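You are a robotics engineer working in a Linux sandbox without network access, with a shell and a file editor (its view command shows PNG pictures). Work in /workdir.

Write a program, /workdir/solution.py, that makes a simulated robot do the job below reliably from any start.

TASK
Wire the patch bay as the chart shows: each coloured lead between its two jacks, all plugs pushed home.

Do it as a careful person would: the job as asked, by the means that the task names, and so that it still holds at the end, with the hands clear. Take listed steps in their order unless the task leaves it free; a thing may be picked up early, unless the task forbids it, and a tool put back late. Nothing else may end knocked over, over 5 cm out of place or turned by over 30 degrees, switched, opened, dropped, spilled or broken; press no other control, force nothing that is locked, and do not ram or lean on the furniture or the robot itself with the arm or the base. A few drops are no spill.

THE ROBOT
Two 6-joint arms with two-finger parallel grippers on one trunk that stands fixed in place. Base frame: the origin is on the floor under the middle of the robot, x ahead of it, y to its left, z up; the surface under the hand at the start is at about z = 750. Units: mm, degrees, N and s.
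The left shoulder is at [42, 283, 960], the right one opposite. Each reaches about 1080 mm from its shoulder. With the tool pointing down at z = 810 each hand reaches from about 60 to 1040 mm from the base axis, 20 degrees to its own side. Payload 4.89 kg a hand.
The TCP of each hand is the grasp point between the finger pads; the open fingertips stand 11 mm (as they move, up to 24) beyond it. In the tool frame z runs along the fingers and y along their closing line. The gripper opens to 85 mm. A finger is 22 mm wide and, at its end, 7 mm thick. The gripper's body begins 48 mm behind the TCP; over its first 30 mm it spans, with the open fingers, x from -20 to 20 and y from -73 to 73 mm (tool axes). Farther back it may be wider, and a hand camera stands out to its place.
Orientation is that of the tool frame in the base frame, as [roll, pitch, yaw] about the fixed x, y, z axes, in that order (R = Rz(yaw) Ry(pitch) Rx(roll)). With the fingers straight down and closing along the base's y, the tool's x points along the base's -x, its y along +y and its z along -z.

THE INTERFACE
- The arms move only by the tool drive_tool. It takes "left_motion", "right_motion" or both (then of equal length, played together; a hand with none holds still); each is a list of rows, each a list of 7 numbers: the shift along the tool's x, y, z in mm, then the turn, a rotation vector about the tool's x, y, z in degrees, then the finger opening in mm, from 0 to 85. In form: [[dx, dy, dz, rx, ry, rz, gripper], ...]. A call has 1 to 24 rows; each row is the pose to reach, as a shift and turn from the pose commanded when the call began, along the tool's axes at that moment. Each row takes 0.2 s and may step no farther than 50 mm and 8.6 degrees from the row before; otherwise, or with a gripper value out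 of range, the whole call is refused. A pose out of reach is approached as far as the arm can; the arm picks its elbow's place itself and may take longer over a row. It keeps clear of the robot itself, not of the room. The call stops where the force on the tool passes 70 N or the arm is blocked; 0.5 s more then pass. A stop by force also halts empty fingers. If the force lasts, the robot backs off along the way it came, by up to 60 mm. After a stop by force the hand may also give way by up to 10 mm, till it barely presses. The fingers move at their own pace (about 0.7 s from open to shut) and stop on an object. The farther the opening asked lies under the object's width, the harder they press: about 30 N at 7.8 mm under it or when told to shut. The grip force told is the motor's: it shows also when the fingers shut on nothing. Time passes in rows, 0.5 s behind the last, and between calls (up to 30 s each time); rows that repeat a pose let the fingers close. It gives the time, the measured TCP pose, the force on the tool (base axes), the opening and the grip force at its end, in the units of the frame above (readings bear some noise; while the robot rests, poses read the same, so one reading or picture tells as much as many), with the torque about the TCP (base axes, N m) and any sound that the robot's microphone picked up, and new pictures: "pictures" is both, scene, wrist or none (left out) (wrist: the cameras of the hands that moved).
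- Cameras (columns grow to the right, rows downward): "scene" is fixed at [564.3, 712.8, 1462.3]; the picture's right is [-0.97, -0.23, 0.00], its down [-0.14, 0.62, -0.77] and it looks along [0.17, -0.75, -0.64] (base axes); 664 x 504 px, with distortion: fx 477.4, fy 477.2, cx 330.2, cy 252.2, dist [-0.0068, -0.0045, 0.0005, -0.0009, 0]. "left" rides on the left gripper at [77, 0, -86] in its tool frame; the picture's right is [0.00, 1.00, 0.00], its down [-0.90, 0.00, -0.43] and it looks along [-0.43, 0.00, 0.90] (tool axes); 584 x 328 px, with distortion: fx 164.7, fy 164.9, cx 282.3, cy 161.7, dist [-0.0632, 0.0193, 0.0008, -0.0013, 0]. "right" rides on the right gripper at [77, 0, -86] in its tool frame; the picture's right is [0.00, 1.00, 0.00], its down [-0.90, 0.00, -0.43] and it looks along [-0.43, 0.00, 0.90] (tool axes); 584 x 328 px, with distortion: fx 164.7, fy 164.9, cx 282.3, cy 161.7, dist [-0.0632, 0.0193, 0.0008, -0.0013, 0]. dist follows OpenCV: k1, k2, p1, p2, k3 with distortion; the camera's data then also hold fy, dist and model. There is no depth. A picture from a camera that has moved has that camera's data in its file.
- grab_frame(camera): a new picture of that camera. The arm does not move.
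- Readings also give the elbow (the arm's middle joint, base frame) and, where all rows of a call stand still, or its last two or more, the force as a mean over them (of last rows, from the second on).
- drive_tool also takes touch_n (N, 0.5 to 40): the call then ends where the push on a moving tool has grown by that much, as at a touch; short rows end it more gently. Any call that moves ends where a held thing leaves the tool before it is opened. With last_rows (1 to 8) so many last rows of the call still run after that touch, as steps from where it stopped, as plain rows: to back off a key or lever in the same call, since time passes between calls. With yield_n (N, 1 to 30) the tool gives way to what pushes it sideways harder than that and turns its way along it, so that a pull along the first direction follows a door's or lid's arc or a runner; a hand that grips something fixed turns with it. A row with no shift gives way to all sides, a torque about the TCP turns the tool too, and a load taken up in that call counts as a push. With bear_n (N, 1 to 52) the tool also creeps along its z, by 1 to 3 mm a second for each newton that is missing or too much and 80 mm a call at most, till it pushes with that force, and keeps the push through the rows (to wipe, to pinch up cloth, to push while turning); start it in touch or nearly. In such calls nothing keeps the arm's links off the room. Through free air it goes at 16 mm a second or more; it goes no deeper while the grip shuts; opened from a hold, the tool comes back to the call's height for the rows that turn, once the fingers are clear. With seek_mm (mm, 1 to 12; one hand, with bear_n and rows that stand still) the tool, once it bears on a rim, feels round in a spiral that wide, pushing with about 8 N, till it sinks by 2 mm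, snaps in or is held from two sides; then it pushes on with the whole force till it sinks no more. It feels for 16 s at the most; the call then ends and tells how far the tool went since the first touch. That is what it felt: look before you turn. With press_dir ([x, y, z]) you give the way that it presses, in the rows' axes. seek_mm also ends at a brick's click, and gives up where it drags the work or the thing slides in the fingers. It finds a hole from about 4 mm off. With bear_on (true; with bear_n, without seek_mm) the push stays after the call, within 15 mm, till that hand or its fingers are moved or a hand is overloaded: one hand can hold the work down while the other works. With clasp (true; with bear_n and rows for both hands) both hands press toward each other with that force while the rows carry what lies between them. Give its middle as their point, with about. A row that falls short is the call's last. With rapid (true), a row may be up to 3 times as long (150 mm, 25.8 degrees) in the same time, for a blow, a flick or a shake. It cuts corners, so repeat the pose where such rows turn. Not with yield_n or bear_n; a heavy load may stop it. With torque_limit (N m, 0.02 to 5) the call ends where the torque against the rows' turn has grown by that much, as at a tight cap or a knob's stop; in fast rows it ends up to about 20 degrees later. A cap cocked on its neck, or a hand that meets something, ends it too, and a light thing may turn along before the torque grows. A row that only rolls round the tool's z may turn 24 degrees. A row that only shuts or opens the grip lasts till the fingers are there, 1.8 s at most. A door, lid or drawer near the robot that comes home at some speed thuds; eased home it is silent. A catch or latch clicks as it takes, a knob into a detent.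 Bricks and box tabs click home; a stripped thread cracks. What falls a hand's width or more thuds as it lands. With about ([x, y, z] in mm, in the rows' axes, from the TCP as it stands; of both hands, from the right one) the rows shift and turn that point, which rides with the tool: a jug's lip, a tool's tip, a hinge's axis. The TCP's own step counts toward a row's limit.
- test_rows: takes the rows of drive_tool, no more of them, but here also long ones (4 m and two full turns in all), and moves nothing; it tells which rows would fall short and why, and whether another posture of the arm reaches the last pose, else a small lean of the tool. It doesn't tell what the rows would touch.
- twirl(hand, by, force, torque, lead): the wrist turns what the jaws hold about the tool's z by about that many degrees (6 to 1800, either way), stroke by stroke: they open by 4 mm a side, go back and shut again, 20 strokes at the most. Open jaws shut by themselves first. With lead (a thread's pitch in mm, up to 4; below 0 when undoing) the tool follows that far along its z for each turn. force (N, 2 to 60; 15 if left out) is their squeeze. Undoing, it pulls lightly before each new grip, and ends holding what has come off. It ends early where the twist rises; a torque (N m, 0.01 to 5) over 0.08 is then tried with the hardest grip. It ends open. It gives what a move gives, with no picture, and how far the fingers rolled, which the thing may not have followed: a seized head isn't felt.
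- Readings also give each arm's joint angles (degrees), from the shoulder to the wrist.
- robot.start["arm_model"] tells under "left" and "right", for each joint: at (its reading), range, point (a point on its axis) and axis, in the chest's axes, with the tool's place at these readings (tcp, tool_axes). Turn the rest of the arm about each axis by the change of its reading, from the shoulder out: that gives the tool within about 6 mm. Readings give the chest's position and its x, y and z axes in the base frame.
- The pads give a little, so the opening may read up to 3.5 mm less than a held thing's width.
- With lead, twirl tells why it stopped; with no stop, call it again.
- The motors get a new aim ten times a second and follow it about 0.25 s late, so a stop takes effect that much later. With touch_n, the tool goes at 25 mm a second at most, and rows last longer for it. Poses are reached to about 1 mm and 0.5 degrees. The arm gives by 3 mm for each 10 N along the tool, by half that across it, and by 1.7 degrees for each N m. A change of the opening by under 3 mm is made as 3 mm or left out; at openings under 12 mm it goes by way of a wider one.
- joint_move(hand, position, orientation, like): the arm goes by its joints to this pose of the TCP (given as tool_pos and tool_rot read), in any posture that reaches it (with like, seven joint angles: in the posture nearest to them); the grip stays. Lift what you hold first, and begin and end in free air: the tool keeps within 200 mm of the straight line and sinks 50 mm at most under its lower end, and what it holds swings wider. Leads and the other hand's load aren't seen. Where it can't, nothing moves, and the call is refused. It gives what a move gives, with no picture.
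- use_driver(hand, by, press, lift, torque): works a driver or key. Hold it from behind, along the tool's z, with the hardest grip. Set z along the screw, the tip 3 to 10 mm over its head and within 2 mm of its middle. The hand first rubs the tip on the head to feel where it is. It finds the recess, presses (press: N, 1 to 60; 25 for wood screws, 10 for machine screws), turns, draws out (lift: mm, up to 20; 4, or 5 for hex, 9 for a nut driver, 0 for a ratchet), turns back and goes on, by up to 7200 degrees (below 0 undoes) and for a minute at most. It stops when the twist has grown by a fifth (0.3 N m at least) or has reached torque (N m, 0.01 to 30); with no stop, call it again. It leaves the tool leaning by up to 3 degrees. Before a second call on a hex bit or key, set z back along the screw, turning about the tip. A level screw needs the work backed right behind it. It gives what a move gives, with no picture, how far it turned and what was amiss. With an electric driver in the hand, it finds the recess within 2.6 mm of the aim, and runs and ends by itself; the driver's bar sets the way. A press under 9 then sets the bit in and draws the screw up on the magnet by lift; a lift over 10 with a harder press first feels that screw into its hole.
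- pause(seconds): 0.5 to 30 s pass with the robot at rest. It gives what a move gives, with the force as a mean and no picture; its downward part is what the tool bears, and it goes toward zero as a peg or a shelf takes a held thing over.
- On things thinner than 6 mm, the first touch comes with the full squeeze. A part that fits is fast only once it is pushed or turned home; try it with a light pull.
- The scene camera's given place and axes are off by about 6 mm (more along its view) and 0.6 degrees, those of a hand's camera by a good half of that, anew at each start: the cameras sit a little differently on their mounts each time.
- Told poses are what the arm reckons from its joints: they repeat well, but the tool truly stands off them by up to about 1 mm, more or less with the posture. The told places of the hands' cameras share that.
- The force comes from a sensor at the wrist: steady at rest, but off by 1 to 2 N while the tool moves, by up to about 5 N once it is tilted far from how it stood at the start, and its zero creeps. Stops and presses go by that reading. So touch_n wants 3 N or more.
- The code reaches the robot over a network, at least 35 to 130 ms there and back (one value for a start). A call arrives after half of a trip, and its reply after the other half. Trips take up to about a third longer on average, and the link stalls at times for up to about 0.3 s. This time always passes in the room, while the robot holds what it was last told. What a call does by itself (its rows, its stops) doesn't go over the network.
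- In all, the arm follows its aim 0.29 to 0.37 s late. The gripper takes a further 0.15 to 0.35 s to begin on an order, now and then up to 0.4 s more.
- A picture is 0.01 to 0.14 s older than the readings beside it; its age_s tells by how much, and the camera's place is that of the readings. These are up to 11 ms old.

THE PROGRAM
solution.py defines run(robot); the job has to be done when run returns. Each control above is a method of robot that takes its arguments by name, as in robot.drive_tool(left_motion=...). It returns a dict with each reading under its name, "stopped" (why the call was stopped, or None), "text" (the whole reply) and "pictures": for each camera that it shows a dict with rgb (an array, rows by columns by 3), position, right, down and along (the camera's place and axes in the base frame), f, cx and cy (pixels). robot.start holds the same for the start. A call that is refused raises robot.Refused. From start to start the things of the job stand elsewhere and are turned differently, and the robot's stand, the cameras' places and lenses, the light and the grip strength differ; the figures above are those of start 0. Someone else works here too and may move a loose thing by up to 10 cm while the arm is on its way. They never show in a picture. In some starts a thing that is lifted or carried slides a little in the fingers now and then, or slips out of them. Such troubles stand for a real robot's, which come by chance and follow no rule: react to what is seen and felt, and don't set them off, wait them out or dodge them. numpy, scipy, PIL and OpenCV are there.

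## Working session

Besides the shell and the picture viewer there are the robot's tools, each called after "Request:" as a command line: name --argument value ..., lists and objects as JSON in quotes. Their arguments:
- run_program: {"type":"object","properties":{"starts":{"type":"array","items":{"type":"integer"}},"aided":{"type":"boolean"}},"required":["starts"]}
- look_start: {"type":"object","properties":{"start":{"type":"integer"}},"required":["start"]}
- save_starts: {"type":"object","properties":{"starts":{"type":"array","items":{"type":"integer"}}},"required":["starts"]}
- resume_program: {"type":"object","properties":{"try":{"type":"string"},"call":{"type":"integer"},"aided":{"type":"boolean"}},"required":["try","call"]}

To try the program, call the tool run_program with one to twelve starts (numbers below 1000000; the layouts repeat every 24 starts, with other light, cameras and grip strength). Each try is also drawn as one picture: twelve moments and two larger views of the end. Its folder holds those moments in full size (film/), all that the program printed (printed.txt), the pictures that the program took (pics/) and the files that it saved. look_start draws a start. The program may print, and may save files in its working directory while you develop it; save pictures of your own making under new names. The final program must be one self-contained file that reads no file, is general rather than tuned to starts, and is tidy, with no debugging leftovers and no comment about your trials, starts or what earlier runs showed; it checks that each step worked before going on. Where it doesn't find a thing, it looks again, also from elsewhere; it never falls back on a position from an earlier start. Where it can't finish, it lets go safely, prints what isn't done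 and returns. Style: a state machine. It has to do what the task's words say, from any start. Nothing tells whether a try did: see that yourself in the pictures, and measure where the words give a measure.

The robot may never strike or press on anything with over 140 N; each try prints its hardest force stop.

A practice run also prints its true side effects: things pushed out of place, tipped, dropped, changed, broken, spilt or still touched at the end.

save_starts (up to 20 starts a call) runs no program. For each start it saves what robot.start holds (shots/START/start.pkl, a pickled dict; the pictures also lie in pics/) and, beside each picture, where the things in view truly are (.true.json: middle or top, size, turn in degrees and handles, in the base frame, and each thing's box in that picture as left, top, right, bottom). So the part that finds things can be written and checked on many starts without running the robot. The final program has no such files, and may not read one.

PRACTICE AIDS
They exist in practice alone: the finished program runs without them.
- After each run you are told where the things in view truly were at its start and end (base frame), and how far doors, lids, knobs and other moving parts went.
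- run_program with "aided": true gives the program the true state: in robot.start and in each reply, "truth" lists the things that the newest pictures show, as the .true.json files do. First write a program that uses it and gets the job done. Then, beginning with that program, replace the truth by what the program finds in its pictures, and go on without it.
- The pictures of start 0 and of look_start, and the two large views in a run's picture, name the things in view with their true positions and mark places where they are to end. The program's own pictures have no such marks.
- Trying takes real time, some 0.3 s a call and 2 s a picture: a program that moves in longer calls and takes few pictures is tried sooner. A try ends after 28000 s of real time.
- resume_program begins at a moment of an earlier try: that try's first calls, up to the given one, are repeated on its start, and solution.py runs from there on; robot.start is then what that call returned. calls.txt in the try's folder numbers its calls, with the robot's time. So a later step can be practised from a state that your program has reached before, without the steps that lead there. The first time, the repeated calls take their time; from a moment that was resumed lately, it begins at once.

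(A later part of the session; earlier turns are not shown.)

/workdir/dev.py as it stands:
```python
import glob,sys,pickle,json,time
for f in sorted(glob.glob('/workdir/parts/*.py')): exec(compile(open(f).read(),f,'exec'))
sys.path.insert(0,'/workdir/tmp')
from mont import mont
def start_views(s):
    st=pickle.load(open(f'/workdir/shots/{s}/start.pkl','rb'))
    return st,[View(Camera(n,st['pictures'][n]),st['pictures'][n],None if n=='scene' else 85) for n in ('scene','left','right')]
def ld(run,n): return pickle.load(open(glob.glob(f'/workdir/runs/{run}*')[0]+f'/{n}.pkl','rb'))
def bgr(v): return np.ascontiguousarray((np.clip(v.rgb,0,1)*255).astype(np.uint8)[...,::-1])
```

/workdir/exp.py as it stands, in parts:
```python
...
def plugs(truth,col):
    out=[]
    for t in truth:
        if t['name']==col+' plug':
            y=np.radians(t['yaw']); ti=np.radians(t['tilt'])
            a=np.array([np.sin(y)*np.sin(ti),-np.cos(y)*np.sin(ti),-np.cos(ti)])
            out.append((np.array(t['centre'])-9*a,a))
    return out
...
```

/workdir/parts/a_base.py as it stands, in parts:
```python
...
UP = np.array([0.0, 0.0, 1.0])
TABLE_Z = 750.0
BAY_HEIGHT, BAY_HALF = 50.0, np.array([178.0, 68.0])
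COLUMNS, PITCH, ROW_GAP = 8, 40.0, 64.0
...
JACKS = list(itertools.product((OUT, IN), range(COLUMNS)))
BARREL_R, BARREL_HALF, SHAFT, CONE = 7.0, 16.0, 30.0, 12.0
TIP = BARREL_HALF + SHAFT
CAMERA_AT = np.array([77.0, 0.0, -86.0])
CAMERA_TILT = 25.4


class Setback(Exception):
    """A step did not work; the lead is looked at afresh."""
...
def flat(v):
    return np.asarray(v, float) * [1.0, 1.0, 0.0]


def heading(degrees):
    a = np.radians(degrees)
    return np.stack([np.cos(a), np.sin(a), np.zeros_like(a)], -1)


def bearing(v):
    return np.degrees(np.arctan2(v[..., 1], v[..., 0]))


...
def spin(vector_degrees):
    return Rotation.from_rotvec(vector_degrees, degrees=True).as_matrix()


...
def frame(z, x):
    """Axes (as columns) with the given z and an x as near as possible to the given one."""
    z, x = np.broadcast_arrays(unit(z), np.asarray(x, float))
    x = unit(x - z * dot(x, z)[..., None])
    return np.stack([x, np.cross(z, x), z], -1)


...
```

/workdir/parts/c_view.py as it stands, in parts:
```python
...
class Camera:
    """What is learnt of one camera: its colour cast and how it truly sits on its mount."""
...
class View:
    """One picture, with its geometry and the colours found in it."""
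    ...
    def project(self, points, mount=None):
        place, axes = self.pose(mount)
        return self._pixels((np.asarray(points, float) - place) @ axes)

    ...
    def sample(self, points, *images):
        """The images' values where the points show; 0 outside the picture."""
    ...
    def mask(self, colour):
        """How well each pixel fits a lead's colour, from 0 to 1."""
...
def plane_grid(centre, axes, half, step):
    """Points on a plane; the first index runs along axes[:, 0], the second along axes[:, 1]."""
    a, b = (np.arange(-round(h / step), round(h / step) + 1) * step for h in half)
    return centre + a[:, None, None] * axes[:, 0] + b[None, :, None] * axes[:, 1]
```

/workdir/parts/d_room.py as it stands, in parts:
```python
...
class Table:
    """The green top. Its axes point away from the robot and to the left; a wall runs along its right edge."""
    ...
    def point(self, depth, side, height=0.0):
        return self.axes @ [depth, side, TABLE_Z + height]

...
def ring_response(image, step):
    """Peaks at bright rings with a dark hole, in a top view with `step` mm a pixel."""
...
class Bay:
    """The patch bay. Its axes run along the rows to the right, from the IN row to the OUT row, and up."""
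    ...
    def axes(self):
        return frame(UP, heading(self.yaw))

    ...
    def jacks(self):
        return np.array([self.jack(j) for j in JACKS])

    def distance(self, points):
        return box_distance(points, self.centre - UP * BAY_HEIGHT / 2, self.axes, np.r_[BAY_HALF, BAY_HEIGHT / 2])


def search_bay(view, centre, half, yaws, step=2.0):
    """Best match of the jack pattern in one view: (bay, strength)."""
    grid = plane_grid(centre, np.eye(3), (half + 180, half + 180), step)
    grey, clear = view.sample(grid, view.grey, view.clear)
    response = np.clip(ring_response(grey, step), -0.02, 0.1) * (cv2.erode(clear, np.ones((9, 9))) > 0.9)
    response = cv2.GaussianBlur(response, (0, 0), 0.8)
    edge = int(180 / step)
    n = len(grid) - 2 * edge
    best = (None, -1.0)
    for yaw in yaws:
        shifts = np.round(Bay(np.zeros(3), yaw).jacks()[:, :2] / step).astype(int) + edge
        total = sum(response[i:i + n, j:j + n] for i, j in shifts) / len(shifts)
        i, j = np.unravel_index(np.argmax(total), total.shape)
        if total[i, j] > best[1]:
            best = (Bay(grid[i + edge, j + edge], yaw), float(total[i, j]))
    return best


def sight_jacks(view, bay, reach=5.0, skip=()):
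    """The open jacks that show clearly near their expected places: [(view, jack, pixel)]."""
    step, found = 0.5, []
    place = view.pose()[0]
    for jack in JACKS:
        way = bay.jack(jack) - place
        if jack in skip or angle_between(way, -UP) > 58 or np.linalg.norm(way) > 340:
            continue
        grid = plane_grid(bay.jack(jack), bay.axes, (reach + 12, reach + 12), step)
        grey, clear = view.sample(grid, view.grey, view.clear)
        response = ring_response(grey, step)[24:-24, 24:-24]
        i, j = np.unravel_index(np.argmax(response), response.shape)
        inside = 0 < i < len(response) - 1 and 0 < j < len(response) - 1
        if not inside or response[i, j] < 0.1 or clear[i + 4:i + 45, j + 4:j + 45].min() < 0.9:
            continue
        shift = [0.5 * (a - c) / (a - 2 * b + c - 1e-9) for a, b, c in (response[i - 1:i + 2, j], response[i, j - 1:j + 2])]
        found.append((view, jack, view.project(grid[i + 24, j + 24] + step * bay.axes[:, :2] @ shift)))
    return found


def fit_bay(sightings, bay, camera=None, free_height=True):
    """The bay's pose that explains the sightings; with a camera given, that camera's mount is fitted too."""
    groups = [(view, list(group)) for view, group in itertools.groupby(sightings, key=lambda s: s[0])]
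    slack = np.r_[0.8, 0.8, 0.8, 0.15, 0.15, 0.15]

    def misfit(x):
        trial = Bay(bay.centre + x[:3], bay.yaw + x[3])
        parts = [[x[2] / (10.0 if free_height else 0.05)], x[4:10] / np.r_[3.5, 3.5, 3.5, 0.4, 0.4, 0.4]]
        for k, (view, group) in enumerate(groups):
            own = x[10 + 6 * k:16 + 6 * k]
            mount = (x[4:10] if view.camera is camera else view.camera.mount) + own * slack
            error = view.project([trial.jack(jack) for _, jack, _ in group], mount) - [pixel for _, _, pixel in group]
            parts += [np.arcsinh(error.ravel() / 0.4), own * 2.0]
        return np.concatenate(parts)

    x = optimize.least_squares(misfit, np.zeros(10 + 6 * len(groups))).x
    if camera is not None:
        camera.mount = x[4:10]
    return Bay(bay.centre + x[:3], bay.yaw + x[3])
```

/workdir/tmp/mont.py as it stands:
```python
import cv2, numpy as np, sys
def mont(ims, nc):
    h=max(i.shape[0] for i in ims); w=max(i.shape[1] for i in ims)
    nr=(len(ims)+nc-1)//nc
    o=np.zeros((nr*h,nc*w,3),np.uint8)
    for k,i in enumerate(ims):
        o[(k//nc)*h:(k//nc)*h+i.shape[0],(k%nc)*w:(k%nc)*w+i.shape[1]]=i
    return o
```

View /workdir/tmp/v.png

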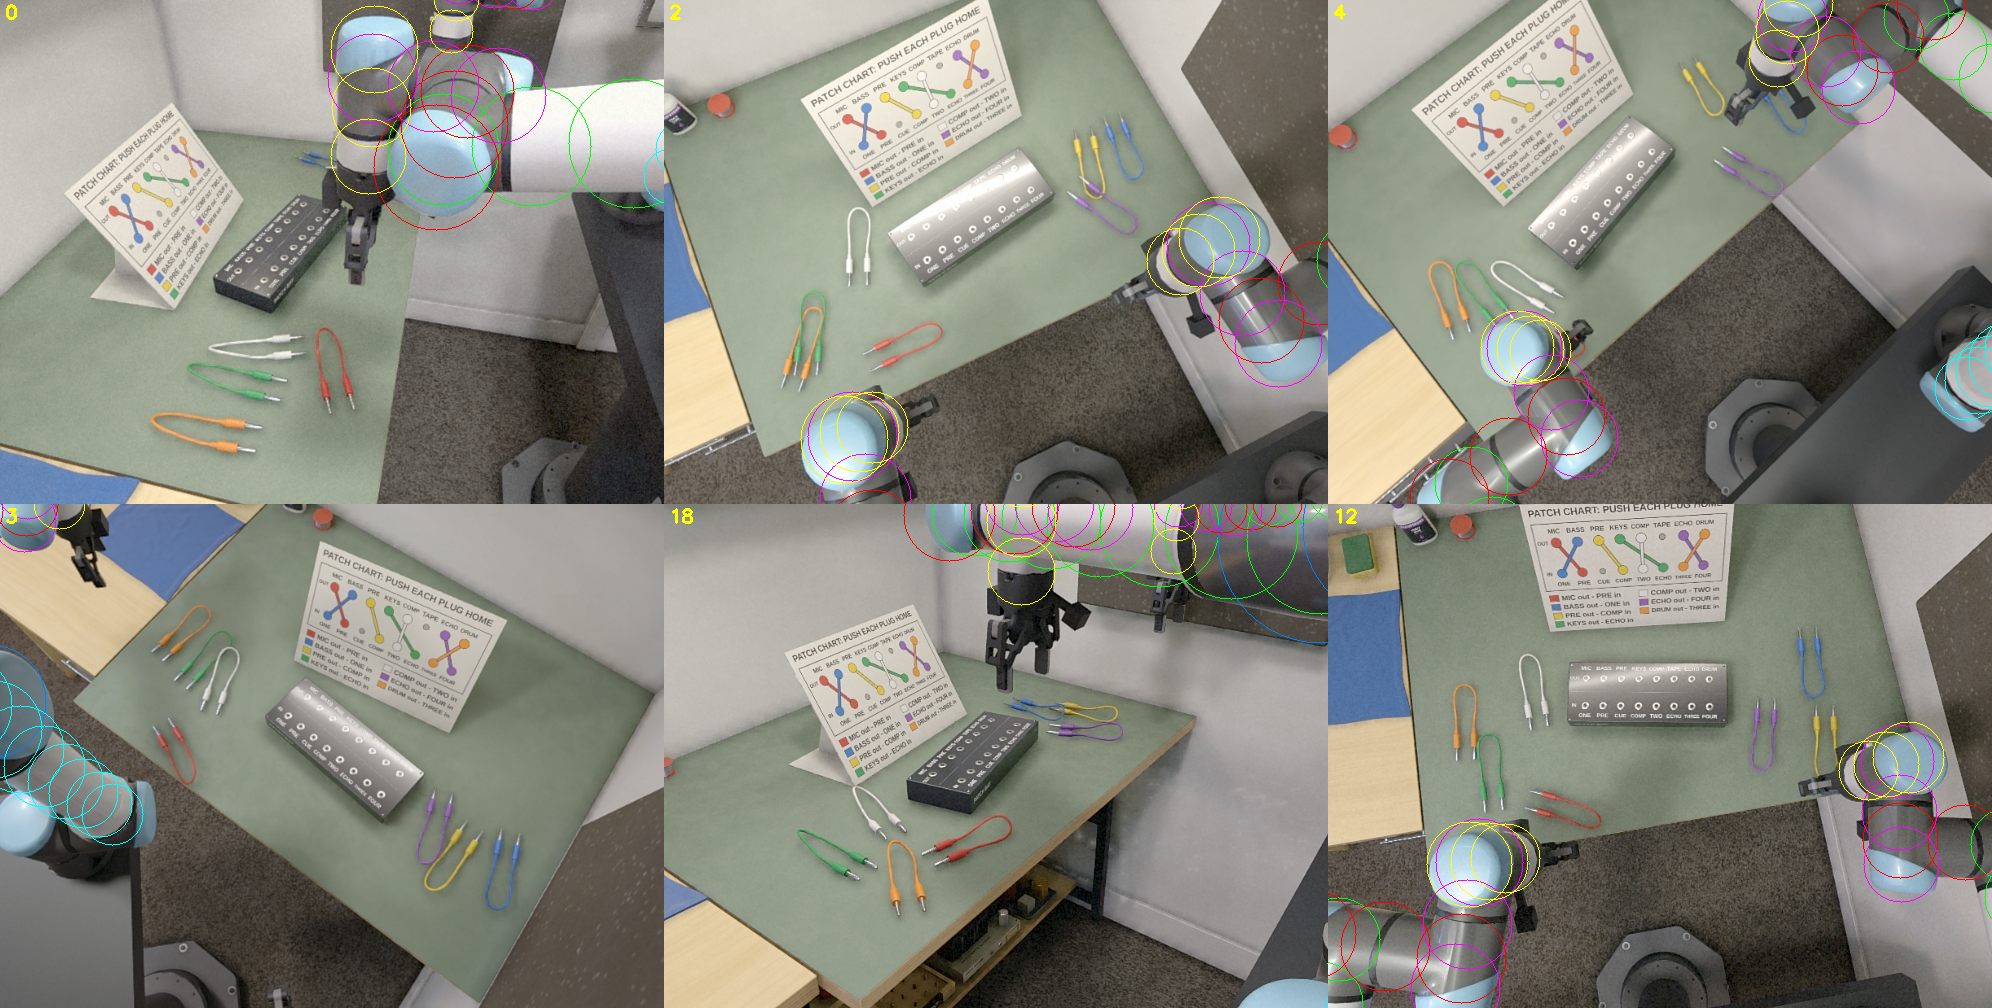

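```bash
cd /workdir
cat > tmp/t1.py <<'E'
from dev import *
ims=[]
for s,px in {5:[(177,243),(373,158),(108,109),(342,15)],3:[(295,157),(450,228),(320,38),(507,118)],0:[(174,309),(243,190),(66,192),(172,103)],18:[(192,282),(304,219),(122,151),(249,101)]}.items():
    st,vs=start_views(s); V=vs[0]
    def corners(x):
        ax=frame(UP,heading(x[2])); up=UP*np.cos(np.radians(x[5]))+ax[:,1]*np.sin(np.radians(x[5])); c=np.array([x[0],x[1],752])
        return np.array([c+ax[:,0]*a*x[3]/2+up*b*x[4] for b in (0,1) for a in (-1,1)]),c,ax,up
    r=optimize.least_squares(lambda x:(V.project(corners(x)[0])-px).ravel(),[1000,0 if s!=3 else 500,-90 if s!=3 else -45,400,300,25]); print(s,r.x.round(1),np.abs(r.fun).max().round(1))
    _,c,ax,up=corners(r.x); g=c+np.arange(-220,220)[None,:,None]*ax[:,0]+np.arange(320,-10,-1)[:,None,None]*up
    ims.append((np.clip(V.sample(g,V.rgb),0,1)*255).astype(np.uint8)[...,::-1])
cv2.imwrite('tmp/v.png',mont(ims,2))
E
./py tmp/t1.py
```

```text
5 [1090.7  -32.7  -94.5  418.2  298.3   30.3] 0.5
3 [743.6 678.7 -36.9 419.4 303.8  27.8] 0.5
0 [1042.5 -103.4  -87.3  438.9  294.2   30.6] 3.2
18 [1005.1 -152.6  -86.2  401.1  306.    30.7] 3.2
```

View /workdir/tmp/v.png

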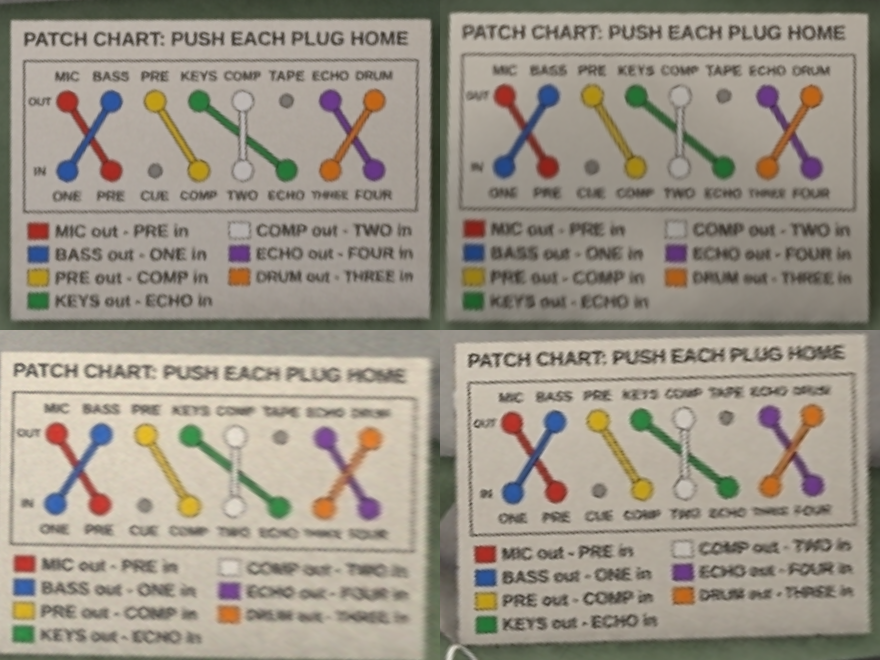

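```bash
cd /workdir && ./py - <<'E'
import re
s=open('parts/a_base.py').read()
s=s.replace("BAY_HEIGHT, BAY_HALF = 50.0,","BAY_HEIGHT, BAY_HALF = 52.0,")
s=s.replace("TIP = BARREL_HALF + SHAFT\n","""TIP = BARREL_HALF + SHAFT
CORD_R = 2.5
PANEL_Z = TABLE_Z + BAY_HEIGHT
CHART_WIDTH, CHART_LENGTH, CHART_LEAN = 420.0, 300.0, 30.0
CHART_PITCH, CHART_ROWS = 43.8, (221.0, 152.0)
""")
open('parts/a_base.py','w').write(s)
s=open('parts/d_room.py').read()
a=s.index('def search_bay'); b=s.index('def sight_jacks')
s=s[:a]+'''def match_pattern(layers, pattern, yaws, edge):
    """Slides a weighted pattern of (layer, cell offset, weight) over top views: (cell, yaw, strength)."""
    n = len(layers[0]) - 2 * edge
    best = (None, 0.0, -np.inf)
    for yaw in yaws:
        total = np.zeros((n, n), np.float32)
        for layer, offset, weight in pattern(yaw):
            i, j = np.round(offset[:2]).astype(int) + edge
            total += weight * layers[layer][i:i + n, j:j + n]
        i, j = np.unravel_index(np.argmax(total), total.shape)
        if total[i, j] > best[2]:
            best = ((i + edge, j + edge), yaw, float(total[i, j]))
    return best


def search_bay(view, centre, half, yaws, step=2.0):
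    """Best match of the jack pattern in one view: (bay, strength)."""
    grid = plane_grid(flat(centre) + UP * PANEL_Z, np.eye(3), (half + 180, half + 180), step)
    grey, clear = view.sample(grid, view.grey, view.clear)
    response = np.clip(ring_response(grey, step), -0.02, 0.1) * (cv2.erode(clear, np.ones((9, 9))) > 0.9)
    cell, yaw, strength = match_pattern(
        [cv2.GaussianBlur(response, (0, 0), 0.8)],
        lambda yaw: [(0, jack / step, 1 / len(JACKS)) for jack in Bay(np.zeros(3), yaw).jacks()], yaws, int(180 / step))
    return Bay(grid[cell], yaw), strength


'''+s[b:]
s=s.replace("def fit_bay(sightings, bay, camera=None, free_height=True):","def fit_bay(sightings, bay, camera=None):")
s=s.replace("trial = Bay(bay.centre + x[:3], bay.yaw + x[3])\n        parts = [[x[2] / (10.0 if free_height else 0.05)], x[4:10]","trial = Bay(bay.centre + x[:3], bay.yaw + x[3])\n        parts = [x[:4] / [30.0, 30.0, 0.2, 5.0], x[4:10]")
s=s.replace("    return Bay(bay.centre + x[:3], bay.yaw + x[3])\n","    return Bay(bay.centre + flat(x[:3]), bay.yaw + x[3])\n")
s=s.rstrip('\n')+'''


# ---------------------------------------------------------------------- chart

class Chart:
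    """The leaning chart. Its axes run to the right, up its face and out of it."""

    def __init__(self, foot, yaw):
        self.foot, self.yaw = np.array(foot, float), float(yaw)
        self.axes = frame(UP, heading(yaw)) @ spin([90.0 - CHART_LEAN, 0.0, 0.0])

    def spot(self, row, column):
        return self.foot + self.axes @ [(column - (COLUMNS - 1) / 2) * CHART_PITCH, CHART_ROWS[row], 0.0]

    def pattern(self):
        """The printed jacks count for a place, the paper between them against it."""
        spots = [(row, self.spot(row, column), 1 / len(JACKS)) for row, column in JACKS]
        return spots + [(row, self.spot(row, column - 0.5), -1 / len(JACKS))
                        for row in (OUT, IN) for column in range(COLUMNS + 1)]

    def outline(self, border=0.0):
        w, top = CHART_WIDTH / 2 + border, CHART_LENGTH + border
        return self.foot + np.array([[-w, 0, 0], [w, 0, 0], [w, top, 0], [-w, top, 0]]) @ self.axes.T

    def read(self, view):
        """The wiring {colour: its two jacks}, or None if this view does not show it beyond doubt."""
        patch = plane_grid(np.zeros(3), self.axes, (2.0, 2.0), 2.0).reshape(-1, 3)
        wiring = {}
        for row, column in JACKS:
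            spot = self.spot(row, column) + patch
            beside = np.concatenate([self.spot(row, column + side) + patch for side in (-0.5, 0.5)])
            if view.sample(np.concatenate([spot, beside]), view.clear).min() < 0.9:
                return None
            fits = {colour: view.sample(spot, view.mask(colour)).mean() for colour in HUES}
            colour = max(fits, key=fits.get)
            if fits[colour] < 0.4:
                shade = view.sample(spot, view.grey).mean() / max(np.median(view.sample(beside, view.grey)), 0.01)
                colour = "white" if shade > 0.9 else None
            if colour:
                wiring.setdefault(colour, []).append((row, column))
        return wiring if wiring and all(len(jacks) == 2 for jacks in wiring.values()) else None


def ink(view):
    return cv2.GaussianBlur(np.max([view.mask(colour) for colour in HUES], axis=0), (0, 0), 1.6) * view.clear


def search_chart(view, centre, half, yaws, step=3.0):
    """Best match of the printed jack map in one view: (chart, strength)."""
    grid = plane_grid(flat(centre) + UP * TABLE_Z, np.eye(3), (half + 240, half + 240), step)
    image = ink(view)
    layers = [view.sample(grid + UP * Chart(np.zeros(3), 0.0).spot(row, 0)[2], image) for row in (OUT, IN)]
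    cell, yaw, strength = match_pattern(
        layers, lambda yaw: [(row, spot / step, weight) for row, spot, weight in Chart(np.zeros(3), yaw).pattern()],
        yaws, int(240 / step))
    return Chart(grid[cell], yaw), strength
'''
open('parts/d_room.py','w').write(s)
E
cat > tmp/t1.py <<'E'
from dev import *
ref=None
for s in range(24):
    st,vs=start_views(s); T=Table(vs); V=vs[0]; t=time.time()
    yaws=bearing(T.axes[:,0])-90+np.arange(-40,41,2.)
    c=T.point(T.front+400,(T.left+T.right)/2)
    ch,sg=search_chart(V,c,360,yaws); w=ch.read(V); t=time.time()-t
    bay,sb=search_bay(V,T.point(T.front+280,(T.left+T.right)/2),300,bearing(T.axes[:,0])-90+np.arange(-35,36,1.))
    ref=ref or w
    tr=json.load(open(glob.glob(f'shots/{s}/pics/*scene.true.json')[0])); tr=tr if isinstance(tr,list) else tr['things']
    print(s,(ch.foot@T.axes-[T.front,T.right,0]).round(),round(ch.yaw),round(sg,2),w==ref if w else None,round(t,1),'bay',(bay.centre@T.axes-[T.front,T.right,0]).round()[:2],round(bay.yaw),round(sb,3),'gap',round(bay.distance(np.linspace(*ch.outline()[:2],20)).min()),sorted({x['centre'][2] for x in tr if 'plug' in x['name']}))
print(ref)
E
./py tmp/t1.py
```

```text
0 [466. 607. 750.] -88 0.61 True 0.1 bay [288. 599.] -104 0.061 gap 64 [757.0, 760.0]
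1 [455. 594. 750.] -85 0.72 True 0.1 bay [254. 565.] -97 0.07 gap 99 [757.0]
2 [451. 536. 750.] -82 0.71 True 0.1 bay [290. 546.] -80 0.041 gap 84 [757.0, 759.0]
3 [438. 566. 750.] -37 0.71 True 0.1 bay [278. 534.] -52 0.056 gap 51 [757.0]
4 [430. 578. 750.] -88 0.71 True 0.1 bay [282. 590.] -80 0.044 gap 56 [757.0]
5 [472. 610. 750.] -94 0.74 True 0.1 bay [272. 544.] -74 0.069 gap 71 [757.0]
6 [484. 526. 750.] -84 0.72 True 0.1 bay [258. 576.] -80 0.079 gap 139 [757.0]
7 [442. 575. 750.] -82 0.74 True 0.1 bay [262. 576.] -79 0.071 gap 101 [757.0, 759.0]
8 [499. 582. 750.] -108 0.71 True 0.1 bay [272. 550.] -107 0.055 gap 136 [757.0]
9 [463. 599. 750.] -110 0.71 True 0.1 bay [260. 542.] -85 0.072 gap 51 [757.0]
10 [475. 541. 750.] -82 0.7 True 0.1 bay [280. 585.] -82 0.057 gap 119 [757.0]
11 [505. 589. 750.] -78 0.72 True 0.1 bay [270. 560.] -72 0.076 gap 150 [757.0]
12 [475. 599. 750.] -96 0.73 True 0.1 bay [294. 602.] -100 0.066 gap 101 [757.0]
13 [415. 595. 750.] -88 0.73 True 0.1 bay [248. 549.] -79 0.044 gap 74 [757.0, 760.0, 762.0]
14 [451. 553. 750.] -96 0.71 True 0.1 bay [282. 575.] -85 0.072 gap 70 [757.0]
15 [490. 579. 750.] -82 0.74 True 0.1 bay [256. 537.] -95 0.068 gap 131 [757.0]
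16 [433. 580. 750.] -92 0.68 True 0.1 bay [282. 617.] -101 0.061 gap 58 [757.0]
17 [475. 577. 750.] -92 0.73 True 0.1 bay [280. 615.] -106 0.067 gap 87 [757.0]
18 [460. 528. 750.] -86 0.63 True 0.1 bay [276. 527.] -77 0.045 gap 89 [757.0]
19 [487. 586. 750.] -86 0.72 True 0.1 bay [264. 601.] -77 0.071 gap 127 [757.0]
20 [448. 606. 750.] -95 0.71 True 0.1 bay [252. 558.] -89 0.048 gap 107 [757.0]
21 [486. 514. 750.] -75 0.74 True 0.1 bay [252. 554.] -84 0.047 gap 129 [757.0]
22 [490. 516. 750.] -74 0.7 True 0.1 bay [244. 560.] -88 0.063 gap 125 [757.0]
23 [493. 582. 750.] -86 0.72 True 0.1 bay [314. 604.] -84 0.055 gap 103 [757.0]
{'red': [(0, 0), (1, 1)], 'blue': [(0, 1), (1, 0)], 'yellow': [(0, 2), (1, 3)], 'green': [(0, 3), (1, 5)], 'white': [(0, 4), (1, 4)], 'purple': [(0, 6), (1, 7)], 'orange': [(0, 7), (1, 6)]}
```

```bash
cd /workdir && cat > tmp/t1.py <<'E'
from dev import *
PAL={'red':(0,0,255),'orange':(0,140,255),'yellow':(0,255,255),'green':(0,255,0),'blue':(255,80,0),'purple':(255,0,200),'white':(255,255,255)}
def masks(V):
    im=sum(V.mask(c)[...,None]*np.array(PAL[c]) for c in COLOURS); im=im+(1-V.clear[...,None])*60
    return np.clip(im,0,255).astype(np.uint8)
ims=[]
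for run,n in (('004','l1'),('004','l2'),('004','l3'),('004','l5'),('004','r4'),('003','a2')):
    d=ld(run,n); V=View(Camera('x',d),d,d.get('width',85)); ims+=[bgr(V),masks(V)]
d=ld('004','l1'); V=View(Camera('x',d),d,85); 
from exp import plugs
c,a=plugs(d['truth'],'red')[0]; g=plane_grid(c,frame(UP,np.cross(a,UP)),(40,72),.25); o=(np.clip(V.sample(g,V.rgb),0,1)*255).astype(np.uint8)[...,::-1]
cv2.imwrite('tmp/v.png',np.vstack([mont(ims,4),cv2.copyMakeBorder(o,0,0,0,584*4-o.shape[1],0)])[:,:])
E
./py tmp/t1.py
```

```text
(no output)
```

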